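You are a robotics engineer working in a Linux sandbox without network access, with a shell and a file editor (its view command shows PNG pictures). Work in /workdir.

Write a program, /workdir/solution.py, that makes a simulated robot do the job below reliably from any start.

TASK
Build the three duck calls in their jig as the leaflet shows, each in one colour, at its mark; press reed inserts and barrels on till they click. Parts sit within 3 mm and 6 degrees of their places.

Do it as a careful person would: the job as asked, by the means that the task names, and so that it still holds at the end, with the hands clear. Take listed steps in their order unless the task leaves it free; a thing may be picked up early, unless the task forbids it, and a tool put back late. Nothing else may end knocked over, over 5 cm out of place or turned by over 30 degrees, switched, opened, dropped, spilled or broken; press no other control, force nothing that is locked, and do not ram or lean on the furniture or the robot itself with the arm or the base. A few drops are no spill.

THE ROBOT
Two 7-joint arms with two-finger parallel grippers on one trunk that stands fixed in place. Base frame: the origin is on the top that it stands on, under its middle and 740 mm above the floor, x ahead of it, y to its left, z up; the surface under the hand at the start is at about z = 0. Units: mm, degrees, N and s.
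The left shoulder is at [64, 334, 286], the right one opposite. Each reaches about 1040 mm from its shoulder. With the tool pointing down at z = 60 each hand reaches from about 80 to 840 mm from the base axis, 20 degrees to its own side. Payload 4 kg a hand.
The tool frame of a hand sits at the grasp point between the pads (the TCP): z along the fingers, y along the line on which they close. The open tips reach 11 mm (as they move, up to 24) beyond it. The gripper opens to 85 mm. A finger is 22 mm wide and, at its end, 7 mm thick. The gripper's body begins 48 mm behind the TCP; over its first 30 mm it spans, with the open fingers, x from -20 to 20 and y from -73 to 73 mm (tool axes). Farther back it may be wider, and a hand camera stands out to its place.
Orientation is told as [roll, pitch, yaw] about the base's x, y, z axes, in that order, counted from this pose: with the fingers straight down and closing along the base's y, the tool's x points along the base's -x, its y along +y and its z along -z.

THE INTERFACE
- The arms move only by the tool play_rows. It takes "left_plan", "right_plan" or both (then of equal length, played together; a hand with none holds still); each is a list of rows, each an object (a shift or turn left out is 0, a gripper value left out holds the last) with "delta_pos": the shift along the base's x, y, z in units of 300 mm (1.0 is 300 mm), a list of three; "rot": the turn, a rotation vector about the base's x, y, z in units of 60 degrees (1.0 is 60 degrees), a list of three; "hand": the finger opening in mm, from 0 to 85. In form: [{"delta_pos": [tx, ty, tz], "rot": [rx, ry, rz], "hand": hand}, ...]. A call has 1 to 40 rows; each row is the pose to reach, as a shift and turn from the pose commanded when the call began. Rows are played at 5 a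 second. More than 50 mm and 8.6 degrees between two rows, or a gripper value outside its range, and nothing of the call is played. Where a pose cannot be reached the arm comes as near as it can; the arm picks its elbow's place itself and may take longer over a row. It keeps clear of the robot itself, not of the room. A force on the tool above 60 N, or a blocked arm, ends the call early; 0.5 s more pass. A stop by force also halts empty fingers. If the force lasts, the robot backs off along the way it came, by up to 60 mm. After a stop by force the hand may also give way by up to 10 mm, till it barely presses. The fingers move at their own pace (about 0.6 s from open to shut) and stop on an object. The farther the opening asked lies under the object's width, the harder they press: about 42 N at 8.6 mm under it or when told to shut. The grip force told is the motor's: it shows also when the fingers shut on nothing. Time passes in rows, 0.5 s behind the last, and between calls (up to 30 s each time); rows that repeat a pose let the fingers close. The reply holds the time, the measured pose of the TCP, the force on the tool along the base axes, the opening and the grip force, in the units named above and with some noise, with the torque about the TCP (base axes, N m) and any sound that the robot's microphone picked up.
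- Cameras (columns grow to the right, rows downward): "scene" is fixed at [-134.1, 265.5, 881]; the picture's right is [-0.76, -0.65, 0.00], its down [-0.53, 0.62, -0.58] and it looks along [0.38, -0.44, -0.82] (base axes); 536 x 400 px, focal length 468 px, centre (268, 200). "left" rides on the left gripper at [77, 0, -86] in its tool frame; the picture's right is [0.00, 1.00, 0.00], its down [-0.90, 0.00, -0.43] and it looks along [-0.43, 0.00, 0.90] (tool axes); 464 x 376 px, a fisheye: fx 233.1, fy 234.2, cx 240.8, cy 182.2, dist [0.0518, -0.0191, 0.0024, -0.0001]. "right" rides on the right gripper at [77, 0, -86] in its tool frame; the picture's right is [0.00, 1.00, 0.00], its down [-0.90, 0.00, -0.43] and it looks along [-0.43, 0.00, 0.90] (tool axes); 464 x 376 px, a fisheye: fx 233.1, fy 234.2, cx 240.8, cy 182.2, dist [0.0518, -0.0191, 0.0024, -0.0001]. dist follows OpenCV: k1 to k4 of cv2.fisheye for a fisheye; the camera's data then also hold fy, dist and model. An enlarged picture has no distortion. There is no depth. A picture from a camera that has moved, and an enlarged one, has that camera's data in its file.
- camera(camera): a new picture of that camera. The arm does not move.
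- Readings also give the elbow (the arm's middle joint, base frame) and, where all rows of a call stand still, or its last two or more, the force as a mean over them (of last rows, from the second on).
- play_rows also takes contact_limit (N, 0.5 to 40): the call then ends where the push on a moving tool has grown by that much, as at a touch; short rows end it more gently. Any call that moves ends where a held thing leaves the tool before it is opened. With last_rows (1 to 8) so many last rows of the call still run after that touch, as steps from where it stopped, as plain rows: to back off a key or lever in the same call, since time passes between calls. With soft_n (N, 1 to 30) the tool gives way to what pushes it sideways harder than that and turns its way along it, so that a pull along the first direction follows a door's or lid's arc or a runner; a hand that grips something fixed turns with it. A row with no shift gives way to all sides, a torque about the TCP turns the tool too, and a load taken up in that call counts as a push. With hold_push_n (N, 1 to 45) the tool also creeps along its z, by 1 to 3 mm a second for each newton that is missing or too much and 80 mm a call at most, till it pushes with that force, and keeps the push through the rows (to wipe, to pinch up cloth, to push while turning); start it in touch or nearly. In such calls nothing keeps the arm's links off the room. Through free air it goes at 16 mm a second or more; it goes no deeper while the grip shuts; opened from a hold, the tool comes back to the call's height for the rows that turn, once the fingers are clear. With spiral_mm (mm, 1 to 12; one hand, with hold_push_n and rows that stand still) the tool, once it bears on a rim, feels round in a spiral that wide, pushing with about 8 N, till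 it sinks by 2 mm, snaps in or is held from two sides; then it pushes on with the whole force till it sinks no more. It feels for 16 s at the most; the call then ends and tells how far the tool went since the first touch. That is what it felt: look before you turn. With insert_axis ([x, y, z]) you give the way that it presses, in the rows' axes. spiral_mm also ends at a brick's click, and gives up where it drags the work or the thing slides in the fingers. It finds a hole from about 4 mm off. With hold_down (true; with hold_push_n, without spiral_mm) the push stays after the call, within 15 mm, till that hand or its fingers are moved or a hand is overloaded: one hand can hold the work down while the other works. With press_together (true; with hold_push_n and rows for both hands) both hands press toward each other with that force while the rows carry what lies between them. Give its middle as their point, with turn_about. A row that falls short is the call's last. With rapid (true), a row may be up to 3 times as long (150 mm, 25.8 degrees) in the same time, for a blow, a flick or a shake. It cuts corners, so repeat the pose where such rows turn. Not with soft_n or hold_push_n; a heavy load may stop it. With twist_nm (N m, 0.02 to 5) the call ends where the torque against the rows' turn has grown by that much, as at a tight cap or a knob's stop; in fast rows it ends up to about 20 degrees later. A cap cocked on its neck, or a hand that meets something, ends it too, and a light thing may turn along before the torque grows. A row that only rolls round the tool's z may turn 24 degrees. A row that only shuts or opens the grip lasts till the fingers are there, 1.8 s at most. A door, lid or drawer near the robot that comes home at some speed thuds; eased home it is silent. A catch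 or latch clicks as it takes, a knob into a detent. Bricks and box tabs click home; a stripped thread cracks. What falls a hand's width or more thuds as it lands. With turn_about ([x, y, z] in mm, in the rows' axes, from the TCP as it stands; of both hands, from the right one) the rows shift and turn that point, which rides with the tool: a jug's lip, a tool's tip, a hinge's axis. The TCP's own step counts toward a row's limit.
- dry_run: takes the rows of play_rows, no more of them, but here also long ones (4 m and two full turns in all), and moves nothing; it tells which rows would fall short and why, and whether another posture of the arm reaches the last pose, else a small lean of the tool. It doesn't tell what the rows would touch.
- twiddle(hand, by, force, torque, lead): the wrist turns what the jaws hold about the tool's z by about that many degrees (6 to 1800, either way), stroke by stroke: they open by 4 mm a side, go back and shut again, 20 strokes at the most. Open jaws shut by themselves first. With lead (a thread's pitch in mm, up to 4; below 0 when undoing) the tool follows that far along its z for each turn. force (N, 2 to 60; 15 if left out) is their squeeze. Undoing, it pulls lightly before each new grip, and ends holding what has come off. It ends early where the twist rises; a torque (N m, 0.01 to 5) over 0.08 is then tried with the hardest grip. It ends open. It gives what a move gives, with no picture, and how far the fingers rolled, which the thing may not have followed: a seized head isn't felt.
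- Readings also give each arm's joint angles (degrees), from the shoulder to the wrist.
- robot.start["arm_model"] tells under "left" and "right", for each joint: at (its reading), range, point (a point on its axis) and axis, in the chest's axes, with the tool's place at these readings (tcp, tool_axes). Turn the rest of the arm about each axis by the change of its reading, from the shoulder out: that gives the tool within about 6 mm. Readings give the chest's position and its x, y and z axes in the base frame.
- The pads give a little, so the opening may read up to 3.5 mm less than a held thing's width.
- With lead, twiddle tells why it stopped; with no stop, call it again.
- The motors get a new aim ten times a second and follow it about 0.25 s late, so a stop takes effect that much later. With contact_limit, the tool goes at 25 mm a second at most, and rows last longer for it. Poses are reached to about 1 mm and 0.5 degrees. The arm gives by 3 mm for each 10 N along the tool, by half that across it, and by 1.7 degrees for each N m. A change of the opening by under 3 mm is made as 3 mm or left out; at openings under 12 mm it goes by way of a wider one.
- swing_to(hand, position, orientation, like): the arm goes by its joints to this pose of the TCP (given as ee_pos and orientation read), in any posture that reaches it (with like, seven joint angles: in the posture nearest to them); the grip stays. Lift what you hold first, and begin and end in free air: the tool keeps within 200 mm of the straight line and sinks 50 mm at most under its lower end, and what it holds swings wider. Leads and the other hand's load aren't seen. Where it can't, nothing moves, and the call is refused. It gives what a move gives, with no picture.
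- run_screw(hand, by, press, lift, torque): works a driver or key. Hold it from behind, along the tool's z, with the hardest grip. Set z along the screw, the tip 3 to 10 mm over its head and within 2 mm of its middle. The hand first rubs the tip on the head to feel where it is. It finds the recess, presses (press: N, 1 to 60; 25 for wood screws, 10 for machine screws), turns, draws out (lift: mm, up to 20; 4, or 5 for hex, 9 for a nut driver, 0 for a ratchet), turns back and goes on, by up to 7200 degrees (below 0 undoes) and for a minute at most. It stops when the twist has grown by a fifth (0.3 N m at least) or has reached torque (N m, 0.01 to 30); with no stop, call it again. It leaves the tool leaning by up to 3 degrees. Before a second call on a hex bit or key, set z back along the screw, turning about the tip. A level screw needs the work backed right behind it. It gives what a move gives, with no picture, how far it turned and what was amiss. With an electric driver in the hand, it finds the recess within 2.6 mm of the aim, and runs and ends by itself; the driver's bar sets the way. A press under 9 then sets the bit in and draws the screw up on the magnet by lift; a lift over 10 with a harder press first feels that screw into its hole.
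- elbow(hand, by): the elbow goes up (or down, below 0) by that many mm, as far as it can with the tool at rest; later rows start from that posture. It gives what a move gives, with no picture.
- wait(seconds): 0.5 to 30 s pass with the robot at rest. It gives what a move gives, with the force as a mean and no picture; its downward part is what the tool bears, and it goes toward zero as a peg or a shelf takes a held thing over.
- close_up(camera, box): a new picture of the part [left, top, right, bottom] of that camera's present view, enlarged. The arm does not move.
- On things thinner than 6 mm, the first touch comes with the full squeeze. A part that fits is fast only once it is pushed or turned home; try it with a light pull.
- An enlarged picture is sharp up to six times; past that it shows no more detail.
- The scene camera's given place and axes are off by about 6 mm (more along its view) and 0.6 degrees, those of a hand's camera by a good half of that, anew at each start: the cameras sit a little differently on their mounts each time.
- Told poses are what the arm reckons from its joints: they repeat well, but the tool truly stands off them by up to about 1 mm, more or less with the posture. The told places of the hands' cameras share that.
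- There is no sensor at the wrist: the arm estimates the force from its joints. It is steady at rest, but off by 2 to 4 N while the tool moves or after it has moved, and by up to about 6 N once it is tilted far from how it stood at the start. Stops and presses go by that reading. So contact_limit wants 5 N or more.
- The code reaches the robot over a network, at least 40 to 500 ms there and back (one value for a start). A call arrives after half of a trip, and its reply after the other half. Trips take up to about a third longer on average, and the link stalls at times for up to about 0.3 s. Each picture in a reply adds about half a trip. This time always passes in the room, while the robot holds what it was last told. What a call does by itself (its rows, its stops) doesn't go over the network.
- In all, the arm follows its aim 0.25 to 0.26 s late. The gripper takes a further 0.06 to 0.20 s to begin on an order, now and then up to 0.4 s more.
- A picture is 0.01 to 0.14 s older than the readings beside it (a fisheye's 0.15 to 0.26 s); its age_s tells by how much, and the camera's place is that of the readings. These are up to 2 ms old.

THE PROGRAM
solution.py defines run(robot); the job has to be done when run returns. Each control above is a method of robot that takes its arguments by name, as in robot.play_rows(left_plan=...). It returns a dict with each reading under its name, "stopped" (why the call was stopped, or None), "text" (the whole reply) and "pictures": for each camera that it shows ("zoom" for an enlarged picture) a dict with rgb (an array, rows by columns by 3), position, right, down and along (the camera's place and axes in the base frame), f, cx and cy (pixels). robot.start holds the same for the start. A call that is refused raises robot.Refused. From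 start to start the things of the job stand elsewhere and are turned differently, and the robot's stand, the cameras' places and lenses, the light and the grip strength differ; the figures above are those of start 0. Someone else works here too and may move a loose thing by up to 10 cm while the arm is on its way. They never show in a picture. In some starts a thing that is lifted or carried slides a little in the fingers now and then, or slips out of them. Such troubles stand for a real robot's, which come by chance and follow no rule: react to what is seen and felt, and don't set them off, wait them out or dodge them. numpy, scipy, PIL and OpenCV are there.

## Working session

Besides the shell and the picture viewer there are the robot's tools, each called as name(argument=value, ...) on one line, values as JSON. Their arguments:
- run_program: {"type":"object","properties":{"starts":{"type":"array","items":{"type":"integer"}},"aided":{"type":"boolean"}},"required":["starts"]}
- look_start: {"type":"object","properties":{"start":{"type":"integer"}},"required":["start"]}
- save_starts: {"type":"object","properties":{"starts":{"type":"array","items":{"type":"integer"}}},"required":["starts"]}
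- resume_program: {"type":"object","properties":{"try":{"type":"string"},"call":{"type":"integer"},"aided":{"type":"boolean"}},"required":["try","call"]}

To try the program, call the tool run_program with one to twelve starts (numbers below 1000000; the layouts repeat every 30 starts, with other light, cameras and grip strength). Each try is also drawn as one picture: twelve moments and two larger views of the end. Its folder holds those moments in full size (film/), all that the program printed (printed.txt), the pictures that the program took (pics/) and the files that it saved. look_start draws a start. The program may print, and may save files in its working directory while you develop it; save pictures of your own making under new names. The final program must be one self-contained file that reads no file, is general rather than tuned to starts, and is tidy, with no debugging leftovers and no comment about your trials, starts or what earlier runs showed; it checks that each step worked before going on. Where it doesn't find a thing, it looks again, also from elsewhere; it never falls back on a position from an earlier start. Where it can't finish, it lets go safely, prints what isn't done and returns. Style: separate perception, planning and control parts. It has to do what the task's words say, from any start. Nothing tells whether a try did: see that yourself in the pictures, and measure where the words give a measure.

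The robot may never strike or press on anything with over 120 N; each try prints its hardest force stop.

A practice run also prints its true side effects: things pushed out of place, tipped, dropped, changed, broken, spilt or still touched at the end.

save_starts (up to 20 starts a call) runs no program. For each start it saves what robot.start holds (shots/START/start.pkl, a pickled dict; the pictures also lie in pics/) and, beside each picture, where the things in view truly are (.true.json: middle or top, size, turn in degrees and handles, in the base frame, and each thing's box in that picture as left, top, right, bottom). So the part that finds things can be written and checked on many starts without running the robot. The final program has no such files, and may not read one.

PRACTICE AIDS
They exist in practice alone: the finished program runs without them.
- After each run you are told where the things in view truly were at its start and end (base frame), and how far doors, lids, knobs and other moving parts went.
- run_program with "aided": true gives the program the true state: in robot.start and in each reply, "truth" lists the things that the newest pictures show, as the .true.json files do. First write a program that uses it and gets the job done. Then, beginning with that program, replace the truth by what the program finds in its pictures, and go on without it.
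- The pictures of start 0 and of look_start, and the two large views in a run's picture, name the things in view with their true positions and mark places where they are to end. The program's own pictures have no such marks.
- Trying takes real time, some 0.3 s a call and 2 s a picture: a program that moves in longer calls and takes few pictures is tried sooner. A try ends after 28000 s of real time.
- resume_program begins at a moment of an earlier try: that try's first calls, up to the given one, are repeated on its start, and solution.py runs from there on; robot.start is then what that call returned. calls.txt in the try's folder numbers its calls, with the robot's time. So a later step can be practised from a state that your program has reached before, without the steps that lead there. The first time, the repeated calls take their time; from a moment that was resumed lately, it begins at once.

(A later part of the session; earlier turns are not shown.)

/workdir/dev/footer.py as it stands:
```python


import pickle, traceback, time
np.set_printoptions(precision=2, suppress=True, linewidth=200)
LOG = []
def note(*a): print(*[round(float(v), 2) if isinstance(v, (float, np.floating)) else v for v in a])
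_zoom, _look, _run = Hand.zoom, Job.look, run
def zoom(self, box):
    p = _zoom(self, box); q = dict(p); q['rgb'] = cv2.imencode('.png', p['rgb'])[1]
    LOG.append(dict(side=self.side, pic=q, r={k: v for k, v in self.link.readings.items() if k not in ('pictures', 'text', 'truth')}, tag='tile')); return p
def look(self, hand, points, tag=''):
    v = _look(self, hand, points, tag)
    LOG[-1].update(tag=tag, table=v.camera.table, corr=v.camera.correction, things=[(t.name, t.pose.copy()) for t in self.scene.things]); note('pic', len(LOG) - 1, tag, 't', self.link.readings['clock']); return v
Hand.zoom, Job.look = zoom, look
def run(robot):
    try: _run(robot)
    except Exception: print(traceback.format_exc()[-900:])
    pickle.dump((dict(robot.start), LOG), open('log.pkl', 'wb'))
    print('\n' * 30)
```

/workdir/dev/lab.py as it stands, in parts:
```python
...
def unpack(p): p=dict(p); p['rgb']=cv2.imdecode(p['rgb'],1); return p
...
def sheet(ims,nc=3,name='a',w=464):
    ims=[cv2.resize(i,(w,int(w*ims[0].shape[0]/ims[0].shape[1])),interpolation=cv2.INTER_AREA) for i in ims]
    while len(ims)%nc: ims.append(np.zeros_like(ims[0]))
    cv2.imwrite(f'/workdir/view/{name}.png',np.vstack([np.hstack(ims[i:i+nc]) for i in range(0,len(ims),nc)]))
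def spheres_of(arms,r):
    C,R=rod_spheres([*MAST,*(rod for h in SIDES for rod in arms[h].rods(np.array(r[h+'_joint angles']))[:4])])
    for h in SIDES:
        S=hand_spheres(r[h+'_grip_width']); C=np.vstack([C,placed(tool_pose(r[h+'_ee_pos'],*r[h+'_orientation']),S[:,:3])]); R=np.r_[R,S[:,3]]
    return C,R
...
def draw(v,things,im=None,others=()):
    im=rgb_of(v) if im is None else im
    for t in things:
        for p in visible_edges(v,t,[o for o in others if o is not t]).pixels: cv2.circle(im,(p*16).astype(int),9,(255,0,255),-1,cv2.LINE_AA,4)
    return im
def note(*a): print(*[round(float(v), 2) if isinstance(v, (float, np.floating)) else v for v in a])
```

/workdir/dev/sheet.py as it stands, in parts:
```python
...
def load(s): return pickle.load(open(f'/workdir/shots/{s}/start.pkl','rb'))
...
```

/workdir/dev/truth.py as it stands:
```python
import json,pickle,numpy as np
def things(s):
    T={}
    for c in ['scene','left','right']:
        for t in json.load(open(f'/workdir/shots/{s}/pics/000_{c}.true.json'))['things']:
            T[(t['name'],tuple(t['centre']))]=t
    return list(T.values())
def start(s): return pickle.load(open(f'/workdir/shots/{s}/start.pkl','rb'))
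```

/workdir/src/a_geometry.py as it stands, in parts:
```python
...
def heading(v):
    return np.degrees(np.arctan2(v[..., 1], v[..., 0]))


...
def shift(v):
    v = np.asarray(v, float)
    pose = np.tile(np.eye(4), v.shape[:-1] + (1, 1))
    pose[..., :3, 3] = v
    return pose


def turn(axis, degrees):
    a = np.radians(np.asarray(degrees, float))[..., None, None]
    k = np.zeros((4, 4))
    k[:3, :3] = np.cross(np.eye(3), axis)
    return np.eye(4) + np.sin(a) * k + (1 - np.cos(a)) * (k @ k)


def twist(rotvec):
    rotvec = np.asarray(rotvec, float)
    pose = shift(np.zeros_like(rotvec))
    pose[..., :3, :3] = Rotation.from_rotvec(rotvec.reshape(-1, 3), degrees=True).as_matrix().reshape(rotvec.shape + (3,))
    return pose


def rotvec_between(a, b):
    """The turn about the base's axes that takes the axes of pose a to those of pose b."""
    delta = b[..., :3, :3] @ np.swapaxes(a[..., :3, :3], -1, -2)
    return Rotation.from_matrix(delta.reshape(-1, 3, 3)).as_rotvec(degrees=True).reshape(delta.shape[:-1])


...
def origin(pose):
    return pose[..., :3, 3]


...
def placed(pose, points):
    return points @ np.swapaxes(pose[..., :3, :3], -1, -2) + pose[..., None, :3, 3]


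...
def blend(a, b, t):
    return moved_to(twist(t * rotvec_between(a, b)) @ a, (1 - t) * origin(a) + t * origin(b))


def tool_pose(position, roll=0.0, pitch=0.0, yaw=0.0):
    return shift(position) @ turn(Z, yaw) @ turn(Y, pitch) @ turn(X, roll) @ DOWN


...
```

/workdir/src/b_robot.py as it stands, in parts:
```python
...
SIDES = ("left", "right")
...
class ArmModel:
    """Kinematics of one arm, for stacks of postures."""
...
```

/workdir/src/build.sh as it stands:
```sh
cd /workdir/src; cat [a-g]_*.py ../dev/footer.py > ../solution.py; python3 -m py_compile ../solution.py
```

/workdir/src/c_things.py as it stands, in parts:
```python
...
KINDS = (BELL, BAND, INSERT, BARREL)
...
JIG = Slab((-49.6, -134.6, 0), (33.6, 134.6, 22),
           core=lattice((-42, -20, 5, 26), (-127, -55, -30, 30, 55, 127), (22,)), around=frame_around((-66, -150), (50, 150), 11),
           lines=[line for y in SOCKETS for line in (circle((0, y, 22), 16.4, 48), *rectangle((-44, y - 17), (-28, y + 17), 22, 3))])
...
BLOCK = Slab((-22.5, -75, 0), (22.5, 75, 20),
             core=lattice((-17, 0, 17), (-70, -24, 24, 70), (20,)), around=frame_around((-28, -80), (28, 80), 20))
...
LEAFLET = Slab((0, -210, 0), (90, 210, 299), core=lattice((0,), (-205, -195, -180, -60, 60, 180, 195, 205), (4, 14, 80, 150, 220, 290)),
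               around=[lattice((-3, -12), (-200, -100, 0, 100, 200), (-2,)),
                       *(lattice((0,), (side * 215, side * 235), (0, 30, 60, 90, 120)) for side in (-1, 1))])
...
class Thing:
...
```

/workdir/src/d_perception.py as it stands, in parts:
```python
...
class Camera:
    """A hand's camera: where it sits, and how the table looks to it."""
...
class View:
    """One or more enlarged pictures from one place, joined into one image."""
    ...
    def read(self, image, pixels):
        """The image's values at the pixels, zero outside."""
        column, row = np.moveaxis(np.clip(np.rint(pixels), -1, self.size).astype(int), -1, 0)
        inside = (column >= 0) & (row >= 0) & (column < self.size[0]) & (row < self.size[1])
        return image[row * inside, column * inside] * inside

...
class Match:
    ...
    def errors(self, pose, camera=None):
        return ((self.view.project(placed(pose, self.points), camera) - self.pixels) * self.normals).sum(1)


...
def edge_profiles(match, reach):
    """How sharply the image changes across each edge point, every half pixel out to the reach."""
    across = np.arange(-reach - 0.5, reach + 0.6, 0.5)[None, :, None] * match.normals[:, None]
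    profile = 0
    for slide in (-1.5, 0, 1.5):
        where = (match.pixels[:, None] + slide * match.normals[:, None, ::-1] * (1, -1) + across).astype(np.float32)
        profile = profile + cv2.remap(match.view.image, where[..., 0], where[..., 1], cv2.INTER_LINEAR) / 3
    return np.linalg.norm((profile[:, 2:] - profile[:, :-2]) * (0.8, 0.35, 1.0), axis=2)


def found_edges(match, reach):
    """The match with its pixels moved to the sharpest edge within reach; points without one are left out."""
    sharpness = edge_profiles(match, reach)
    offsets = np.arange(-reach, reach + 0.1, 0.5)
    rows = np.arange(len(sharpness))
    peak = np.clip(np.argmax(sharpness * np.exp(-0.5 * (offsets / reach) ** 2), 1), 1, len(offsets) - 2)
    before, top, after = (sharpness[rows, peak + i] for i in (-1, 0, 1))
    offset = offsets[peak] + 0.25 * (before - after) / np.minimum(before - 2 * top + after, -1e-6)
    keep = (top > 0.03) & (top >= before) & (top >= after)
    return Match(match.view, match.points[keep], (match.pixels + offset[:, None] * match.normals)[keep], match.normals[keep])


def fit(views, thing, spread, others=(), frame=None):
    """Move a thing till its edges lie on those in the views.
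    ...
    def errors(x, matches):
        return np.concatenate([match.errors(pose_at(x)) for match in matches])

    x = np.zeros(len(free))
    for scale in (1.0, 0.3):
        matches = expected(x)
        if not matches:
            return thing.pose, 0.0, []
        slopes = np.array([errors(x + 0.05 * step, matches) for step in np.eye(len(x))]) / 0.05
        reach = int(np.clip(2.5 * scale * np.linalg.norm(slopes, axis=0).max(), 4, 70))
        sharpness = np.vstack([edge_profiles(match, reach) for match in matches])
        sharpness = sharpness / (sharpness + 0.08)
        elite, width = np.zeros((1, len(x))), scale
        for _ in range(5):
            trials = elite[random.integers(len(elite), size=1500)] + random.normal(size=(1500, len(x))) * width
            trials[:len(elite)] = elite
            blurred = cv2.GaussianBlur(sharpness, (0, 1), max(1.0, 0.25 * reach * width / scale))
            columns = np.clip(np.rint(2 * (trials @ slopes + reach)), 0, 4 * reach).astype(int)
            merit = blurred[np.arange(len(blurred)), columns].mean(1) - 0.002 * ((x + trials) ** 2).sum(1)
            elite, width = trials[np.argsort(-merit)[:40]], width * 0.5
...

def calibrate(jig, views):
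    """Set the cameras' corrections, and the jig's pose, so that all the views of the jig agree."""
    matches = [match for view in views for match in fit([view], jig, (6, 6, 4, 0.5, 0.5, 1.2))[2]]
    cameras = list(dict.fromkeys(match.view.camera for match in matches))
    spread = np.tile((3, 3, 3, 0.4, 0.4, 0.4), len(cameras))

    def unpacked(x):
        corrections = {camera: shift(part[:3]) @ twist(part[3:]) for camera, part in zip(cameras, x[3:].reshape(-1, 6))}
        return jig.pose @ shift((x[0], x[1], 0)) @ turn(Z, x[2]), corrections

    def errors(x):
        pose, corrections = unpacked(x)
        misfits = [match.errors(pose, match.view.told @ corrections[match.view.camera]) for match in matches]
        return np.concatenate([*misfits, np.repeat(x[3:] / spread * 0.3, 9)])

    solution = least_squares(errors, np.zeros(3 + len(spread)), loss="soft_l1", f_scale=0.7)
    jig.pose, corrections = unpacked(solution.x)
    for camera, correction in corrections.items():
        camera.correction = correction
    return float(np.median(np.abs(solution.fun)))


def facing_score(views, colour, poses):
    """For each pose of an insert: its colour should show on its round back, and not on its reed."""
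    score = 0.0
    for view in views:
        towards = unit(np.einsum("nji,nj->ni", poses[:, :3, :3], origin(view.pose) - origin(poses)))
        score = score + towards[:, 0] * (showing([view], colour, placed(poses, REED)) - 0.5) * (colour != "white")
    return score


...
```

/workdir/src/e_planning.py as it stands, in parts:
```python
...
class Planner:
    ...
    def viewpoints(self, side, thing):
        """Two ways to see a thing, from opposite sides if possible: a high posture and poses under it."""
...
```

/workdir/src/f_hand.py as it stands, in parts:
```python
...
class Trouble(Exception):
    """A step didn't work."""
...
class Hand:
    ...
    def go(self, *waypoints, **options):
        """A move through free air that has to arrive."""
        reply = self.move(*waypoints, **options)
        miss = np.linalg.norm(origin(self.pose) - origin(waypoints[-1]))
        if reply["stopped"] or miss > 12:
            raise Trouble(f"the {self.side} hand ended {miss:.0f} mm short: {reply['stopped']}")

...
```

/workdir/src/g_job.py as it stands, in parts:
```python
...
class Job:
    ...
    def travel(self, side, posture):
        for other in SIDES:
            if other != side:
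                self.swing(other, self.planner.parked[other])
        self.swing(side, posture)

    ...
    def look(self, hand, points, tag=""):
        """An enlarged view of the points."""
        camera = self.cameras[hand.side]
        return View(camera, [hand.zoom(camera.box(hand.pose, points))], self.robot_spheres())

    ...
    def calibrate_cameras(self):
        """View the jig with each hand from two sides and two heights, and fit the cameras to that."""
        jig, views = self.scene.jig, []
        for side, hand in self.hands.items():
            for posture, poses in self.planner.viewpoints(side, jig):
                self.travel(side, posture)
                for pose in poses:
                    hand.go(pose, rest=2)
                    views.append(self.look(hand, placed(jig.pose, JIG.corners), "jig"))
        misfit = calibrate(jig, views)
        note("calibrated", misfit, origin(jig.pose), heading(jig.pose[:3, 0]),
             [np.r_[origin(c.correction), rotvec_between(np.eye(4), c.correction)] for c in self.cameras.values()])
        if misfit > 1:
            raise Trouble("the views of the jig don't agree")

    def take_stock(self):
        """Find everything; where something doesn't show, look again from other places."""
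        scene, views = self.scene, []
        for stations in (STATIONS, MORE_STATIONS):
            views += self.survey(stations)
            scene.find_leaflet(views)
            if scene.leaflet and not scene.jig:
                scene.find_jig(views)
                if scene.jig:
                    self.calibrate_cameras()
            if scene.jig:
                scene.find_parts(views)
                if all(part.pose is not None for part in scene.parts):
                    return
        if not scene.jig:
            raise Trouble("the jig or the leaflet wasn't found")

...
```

run_program(starts=[4])

```text
start 4: the program ran to its end; ended at 201 s after 105 calls; force stops 0; side effects: none; picture: runs/016_start4/film.png
truly, at the start (base frame, mm): orange call bell middle [126.0, 180.0, 37.0], turned -2.0 degrees; brass band middle [499.0, -34.0, 7.0], turned -80.0 degrees; green call bell middle [324.0, 313.0, 37.0], turned -63.0 degrees; brass band middle [268.0, -302.0, 7.0], turned 70.0 degrees; white call bell middle [480.0, 33.0, 37.0], turned 73.0 degrees; brass band middle [156.0, -280.0, 7.0], turned -166.0 degrees; orange reed insert middle [493.0, 218.0, 39.0], turned -102.0 degrees; orange call barrel middle [137.0, 26.0, 16.0], turned -14.0 degrees; green reed insert middle [502.0, 265.0, 39.0], turned -102.0 degrees; green call barrel middle [278.0, -198.0, 16.0], turned -114.0 degrees; white reed insert middle [512.0, 312.0, 39.0], turned -102.0 degrees; white call barrel middle [455.0, -168.0, 16.0], turned 66.0 degrees; reed block middle [502.0, 265.0, 10.0], turned -102.0 degrees; duck call set leaflet middle [661.0, 31.0, 133.0], turned -90.0 degrees
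truly, at the end (base frame, mm): orange call bell middle [126.0, 180.0, 37.0], turned -2.0 degrees; brass band middle [499.0, -34.0, 7.0], turned -80.0 degrees; green call bell middle [324.0, 313.0, 37.0], turned -63.0 degrees; brass band middle [268.0, -302.0, 7.0], turned 70.0 degrees; white call bell middle [480.0, 33.0, 37.0], turned 73.0 degrees; brass band middle [156.0, -280.0, 7.0], turned -166.0 degrees; orange reed insert middle [493.0, 218.0, 39.0], turned -102.0 degrees; orange call barrel middle [137.0, 26.0, 16.0], turned -14.0 degrees; green reed insert middle [502.0, 265.0, 39.0], turned -102.0 degrees; green call barrel middle [278.0, -198.0, 16.0], turned -114.0 degrees; white reed insert middle [512.0, 312.0, 39.0], turned -102.0 degrees; white call barrel middle [455.0, -168.0, 16.0], turned 66.0 degrees; duck call set leaflet middle [661.0, 31.0, 133.0], turned -90.0 degrees; reed block middle [502.0, 265.0, 10.0], turned -102.0 degrees
leaflet 0.67 [567.65  31.42   0.  ]
jig 0.69 [357.17  36.67   0.  ]
pic 48 jig t 137.2
pic 49 jig t 139.9
pic 50 jig t 155.1
pic 51 jig t 157.8
pic 52 jig t 179.3
pic 53 jig t 182.0
pic 54 jig t 197.4
pic 55 jig t 200.1
calibrated 1.03 [358.86  34.09   0.  ] -0.01 [array([ 3.47, -0.03, -0.4 , -0.03, -0.05,  0.12]), array([ 0.1 ,  0.75, -4.14,  0.04,  0.08,  0.4 ])]
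Traceback (most recent call last):
  File "solution.py", line 1476, in run
    try: _run(robot)
         ~~~~^^^^^^^
  File "solution.py", line 1460, in run
    Job(robot).work()
    ~~~~~~~~~~~~~~~^^
  File "solution.py", line 1452, in work
    self.take_stock()
    ~~~~~~~~~~~~~~~^^
  File "solution.py", line 1321, in take_stock
    self.calibrate_cameras()
    ~~~~~~~~~~~~~~~~~~~~~~^^
  File "solution.py", line 1310, in calibrate_cameras
    raise Trouble("the views of the jig don't agree")
<run_path>.Trouble: the views of the jig don't agree
```

```bash
cd /workdir/dev; wc -l ../src/*.py; cat >> lab.py <<'E'
class Run:
    def __init__(s,d):
        s.start,s.log=pickle.load(open(glob.glob(f'/workdir/runs/{d}*')[0]+'/log.pkl','rb')); s.arms={h:ArmModel(h,s.start) for h in SIDES}; s.cams={h:Camera(h,s.start) for h in SIDES}
        for e in s.log:
            if 'table' in e: s.cams[e['side']].table=e['table']; s.cams[e['side']].correction=e['corr']
    def tags(s,tag): return [i for i,e in enumerate(s.log) if e['tag']==tag]
    def view(s,i,n=1): e=s.log[i]; return View(s.cams[e['side']],[unpack(x['pic']) for x in s.log[i:i+n]],spheres_of(s.arms,e['r']))
    def survey(s,first=0): return [s.view(i,6) for i in range(first,first+48,6)]
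    def tool(s,i): e=s.log[i]; return tool_pose(e['r'][e['side']+'_ee_pos'],*e['r'][e['side']+'_orientation'])
    def rgb(s,i): return unpack(s.log[i]['pic'])['rgb'][:,:,::-1].copy()
    def things(s,i):
        sh={'leaflet':LEAFLET,'jig':JIG,'block':BLOCK,**{k.name:k.shape for k in KINDS}}; kk={k.name:k for k in KINDS}
        return [Thing(n,sh[n.split()[-1]],p,kk.get(n.split()[-1]),n.split()[0]) for n,p in s.log[i]['things']]
E
cat > t4.py <<'E'
from lab import *
R=Run(sys.argv[1]); ims=[]
jig=Thing('jig',JIG,shift((357.7,34.3,0)))
for i in R.tags('jig'):
    v=R.view(i); p,sh,m=fit([v],jig,(6,6,4,.5,.5,1.2)); print(v.camera is R.cams['left'],round(v.focal),round(sh,2),origin(p),rotvec_between(np.eye(4),p),np.median(np.abs(m[0].errors(p))).round(2)); ims.append(draw(v,[Thing('',JIG,p)]))
sheet(ims,4,w=350)
E
python3 t4.py 016
```

```text
  121 ../src/a_geometry.py
  129 ../src/b_robot.py
  188 ../src/c_things.py
  488 ../src/d_perception.py
  189 ../src/e_planning.py
   99 ../src/f_hand.py
  246 ../src/g_job.py
 1460 total
True 598 0.77 [360.76  30.6    1.19] [ 0.01 -0.3  -0.04] 0.25
True 354 0.8 [359.84  30.39  -0.12] [ 0.04 -0.07  0.  ] 0.34
True 598 0.89 [360.05  37.11   0.19] [-0.03  0.22 -0.  ] 0.37
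True 354 0.83 [359.81  36.96  -0.59] [-0.03  0.2  -0.01] 0.31
False 598 0.8 [359.11  33.46  -3.43] [-0.09 -0.02  0.33] 0.21
False 355 0.87 [359.2   33.43  -4.18] [-0.12  0.3   0.36] 0.2
False 597 0.84 [356.49  35.92  -4.22] [0.17 0.02 0.35] 0.23
False 355 0.82 [356.1   34.96  -4.52] [0.18 0.09 0.39] 0.32
```

View /workdir/view/a.png

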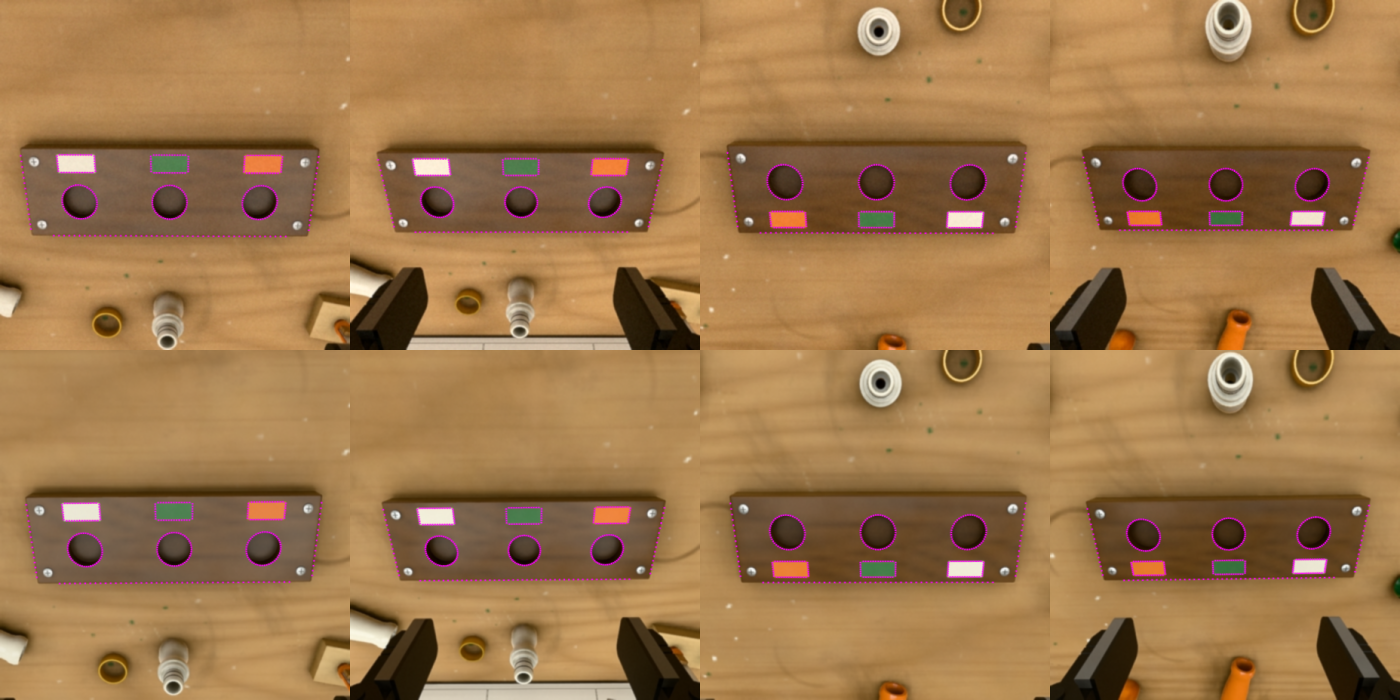

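```bash
cd /workdir/src; python3 - <<'E'
s=open('d_perception.py').read()
s=s.replace('''    return np.linalg.norm((profile[:, 2:] - profile[:, :-2]) * (0.8, 0.35, 1.0), axis=2)
''','''    rgb = np.exp(profile @ ((0.7, -0.3, -0.3), (0.1, 0.1, -0.9), (1, 1, 1))) * (0.65, 0.6, 0.35)
    level = np.linalg.norm(rgb.mean(1, keepdims=True), axis=2)
    return np.linalg.norm(rgb[:, 2:] - rgb[:, :-2], axis=2) / (level + 0.08)
''')
s=s.replace("keep = (top > 0.03)","keep = (top > 0.022)").replace("(sharpness + 0.08)","(sharpness + 0.07)")
i=s.index('def calibrate('); j=s.index('def facing_score')
s=s[:i]+'''def calibrate(camera, jig, views):
    """Set a camera's correction so that its views of the jig agree; returns the jig's pose and the misfit."""
    matches = [match for view in views for match in fit([view], jig, (6, 6, 4, 0.5, 0.5, 1.2))[2]]
    if len(matches) < 2:
        return jig.pose, np.inf
    spread = np.array([20, 20, 0.2, 0.15, 0.15, 3, 3, 3, 3, 0.4, 0.4, 0.4])

    def unpacked(x):
        return jig.pose @ shift(x[:3]) @ twist(x[3:6]), shift(x[6:9]) @ twist(x[9:])

    def errors(x):
        pose, correction = unpacked(x)
        return np.concatenate([*(match.errors(pose, match.view.told @ correction) for match in matches), np.repeat(x / spread * 0.3, 25)])

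    solution = least_squares(errors, np.zeros(12), loss="soft_l1", f_scale=0.7)
    pose, camera.correction = unpacked(solution.x)
    note("calibrated", solution.x, origin(pose), heading(pose[:3, 0]))
    return pose, float(np.median(np.abs(solution.fun[:-300])))


'''+s[j:]
open('d_perception.py','w').write(s)
s=open('g_job.py').read()
i=s.index('        jig, views = self.scene.jig, []'); j=s.index('    def take_stock')
s=s[:i]+'''        jig, seen = self.scene.jig, []
        for side, hand in self.hands.items():
            views = []
            for posture, poses in self.planner.viewpoints(side, jig):
                self.travel(side, posture)
                for pose in poses:
                    hand.go(pose, rest=2)
                    views.append(self.look(hand, placed(jig.pose, JIG.corners), "jig"))
            pose, misfit = calibrate(self.cameras[side], jig, views)
            note("misfit", misfit)
            if misfit > 1.5:
                raise Trouble(f"the {side} camera's views of the jig don't agree")
            seen.append(pose)
        mean = blend(*seen, 0.5)
        jig.pose = shift(origin(mean) * (1, 1, 0)) @ turn(Z, heading(mean[:3, 0]))

'''+s[j:]
open('g_job.py','w').write(s)
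E
cd ../dev; cat >> t4.py <<'E'
for h in SIDES: print(calibrate(R.cams[h],jig,[R.view(i) for i in R.tags('jig') if R.log[i]['side']==h])[1])
E
python3 t4.py 016; sh ../src/build.sh
```

```text
True 598 0.88 [360.8   30.6    1.15] [ 0.05 -0.39 -0.02] 0.18
True 354 0.93 [359.79  30.39   0.25] [ 0.05 -0.2   0.02] 0.11
True 598 0.94 [360.09  37.08   0.58] [ 0.    0.23 -0.01] 0.1
True 354 0.97 [359.87  36.95  -0.2 ] [-0.03  0.29 -0.02] 0.08
False 598 0.88 [359.13  33.46  -3.44] [-0.12 -0.08  0.34] 0.16
False 355 0.94 [359.18  33.41  -3.77] [-0.1   0.15  0.37] 0.07
False 597 0.96 [356.51  35.92  -3.85] [0.17 0.05 0.35] 0.08
False 355 0.95 [356.16  34.92  -4.11] [0.17 0.13 0.35] 0.06
calibrated [ 2.51 -0.51  0.01 -0.02  0.03  0.22  3.18  0.99  0.4   0.2   0.05 -0.22] [360.21  33.79   0.01] 0.22
0.24137366489885415
calibrated [ 0.11  0.14 -0.01 -0.04  0.02  0.29 -0.05  0.05 -4.15 -0.05  0.14  0.13] [357.81  34.44  -0.01] 0.29
0.19527949044530485
```

run_program(starts=[4])

```text
start 4: the program ran to its end; ended at 715 s after 344 calls; force stops 0; side effects: calls barrel0 is still touched; picture: runs/017_start4/film.png
truly, at the start (base frame, mm): orange call bell middle [126.0, 180.0, 37.0], turned -2.0 degrees; brass band middle [499.0, -34.0, 7.0], turned -80.0 degrees; green call bell middle [324.0, 313.0, 37.0], turned -63.0 degrees; brass band middle [268.0, -302.0, 7.0], turned 70.0 degrees; white call bell middle [480.0, 33.0, 37.0], turned 73.0 degrees; brass band middle [156.0, -280.0, 7.0], turned -166.0 degrees; orange reed insert middle [493.0, 218.0, 39.0], turned -102.0 degrees; orange call barrel middle [137.0, 26.0, 16.0], turned -14.0 degrees; green reed insert middle [502.0, 265.0, 39.0], turned -102.0 degrees; green call barrel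 middle [278.0, -198.0, 16.0], turned -114.0 degrees; white reed insert middle [512.0, 312.0, 39.0], turned -102.0 degrees; white call barrel middle [455.0, -168.0, 16.0], turned 66.0 degrees; reed block middle [502.0, 265.0, 10.0], turned -102.0 degrees; duck call set leaflet middle [661.0, 31.0, 133.0], turned -90.0 degrees
truly, at the end (base frame, mm): orange call bell middle [357.0, 120.0, 47.0], turned -2.0 degrees; brass band middle [357.0, 120.0, 65.0], turned -80.0 degrees; green call bell middle [358.0, 35.0, 45.0], turned -63.0 degrees; brass band middle [358.0, 35.0, 63.0], turned 72.0 degrees; white call bell middle [359.0, -50.0, 45.0], turned 75.0 degrees; brass band middle [359.0, -49.0, 63.0], turned -165.0 degrees; orange reed insert middle [357.0, 120.0, 97.0], turned -89.0 degrees; orange call barrel middle [358.0, 120.0, 117.0], turned -180.0 degrees; green reed insert middle [358.0, 35.0, 95.0], turned -90.0 degrees; green call barrel middle [278.0, -198.0, 16.0], turned -114.0 degrees; white reed insert middle [359.0, -50.0, 95.0], turned -90.0 degrees; white call barrel middle [455.0, -168.0, 16.0], turned 66.0 degrees; reed block middle [503.0, 265.0, 10.0], turned -102.0 degrees; duck call set leaflet middle [661.0, 31.0, 133.0], turned -90.0 degrees
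 0.  ] [ 0.    0.   -0.01]
near insert 0.71 0.47 [-0.34 -0.32  0.  ]
align 0 [-0.07 -0.03 -0.17]
grip 15.9 [0.05 0.17 0.34] [1.  1.6 0.9]
pic 78 hover t 588.2
held 0.53 [-0.73 -0.21 -0.  ] free 0.63 [ 0.14 -0.03  0.94] [-0.01 -1.49  0.01]
jig 0.82 [ 0.7  -0.51  0.  ]
bell 0.68 [0.03 0.73 0.  ]
align 3 [ 0.55  0.18 -0.19]
lowered [ 0.24 -0.68 -0.3 ] [-0.6 -0.3  4.8] None None
press -0.3 [-1.6  0.5  9.2] None None
press -0.49 [-1.5  0.7 12.9] None None
press -1.59 [-3.1  2.8 15.6] None snap
pic 79 done t 608.6
== white insert left 1.94 [  0.     0.   167.94] [  0.     0.   179.98]
pic 80 pick t 618.5
near block 0.98 0.68 [0.47 0.74 0.  ] [0.   0.   0.03]
near insert 0.58 0.93 [ 0.1  -0.92  0.  ]
align 2 [-0.03  0.28 -0.08]
grip 15.9 [-0.01 -0.28  0.08] [1.4 0.3 0.9]
pic 81 hover t 637.5
held 0.78 [-2.25 -0.13 -0.  ] free 0.72 [0.14 0.01 0.59] [-0.    0.88 -0.  ]
jig 0.91 [ 1.17 -0.61  0.  ]
bell 0.72 [ 0.11 -0.52  0.  ]
align 3 [ 0.06  0.74 -0.29]
lowered [-0.24 -0.06 -0.01] [-0.1  1.4  3. ] stopped in row 11 (left hand): the force on the tool changed by as much as was asked; the commanded pose now lies on the row's line, as far along as the tool got None
press -0.11 [-0.5  1.7  6. ] None None
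press -0.01 [-0.8  2.3  9.7] None None
press -0.11 [-0.8  2.5 12.9] None None
press -0.31 [-2.   2.6 16.6] None None
press -1.41 [-2.5  3.6 17.9] None snap
pic 82 done t 661.3
== orange barrel right 0.57 [ -0.    45.   -13.51] [  0.   -45.    -0.02]
pic 83 pick t 685.1
near orange barrel [(0.99, array([ 0. , -2.5,  0. ]))]
ends orange barrel [0.64 0.11]
settle 0.64 [137.12  25.77  16.8 ]
align 0 [ 0.03 -0.22  0.2 ]
grip 32.9 [0.3  0.42 0.  ] [-1.5  0.8  3.1]
pic 84 hover t 701.5
held 0.64 [-0.    0.1   0.43] free 0.56 [ 0.74 -0.   -0.04] [ 0.   -1.24  0.  ]
jig 0.77 [-1.22 -0.28  0.  ]
bell 0.56 [ 0.05 -0.32  0.  ]
align 3 [0.21 0.55 0.37]
lowered [ 0.13  0.32 10.87] [ 2.2 -1.  -0.1] stopped in row 24 (right hand): the force on the tool changed by as much as was asked; the commanded pose now lies on the row's line, as far along as the tool got None
Traceback (most recent call last):
  File "solution.py", line 1479, in run
    try: _run(robot)
         ~~~~^^^^^^^
  File "solution.py", line 1463, in run
    Job(robot).work()
    ~~~~~~~~~~~~~~~^^
  File "solution.py", line 1458, in work
    self.mount(kind, colour)
    ~~~~~~~~~~^^^^^^^^^^^^^^
  File "solution.py", line 1445, in mount
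    raise SystemError("blocked")
SystemError: blocked
```

```bash
cd /workdir; ls; ls src dev runs; wc -l src/*
```

```text
__pycache__
dev
pics
runs
shots
solution.py
src
start0
view
dev:
base.py
collect.py
cover.py
ctl.py
feat.py
fit0.py
footer.py
jig0.py
jig4.pkl
jigfit.py
jigfit2.py
kin0.py
lab.py
maps.py
mont.py
plantest.py
prof.py
sheet.py
t1.py
t2.py
t3.py
t4.py
tri.py
truth.py
zs.py

runs:
002_start1
004_start0
005_start0
006_start0
007_start0
008_start0
009_start4
010_start4
011_start4
012_start4
014_start4
015_start0
015_start1
016_start4
017_start4

src:
a_geometry.py
b_robot.py
build.sh
c_things.py
d_perception.py
e_planning.py
f_hand.py
g_job.py
  121 src/a_geometry.py
  129 src/b_robot.py
    1 src/build.sh
  188 src/c_things.py
  488 src/d_perception.py
  189 src/e_planning.py
   99 src/f_hand.py
  249 src/g_job.py
 1464 total
```

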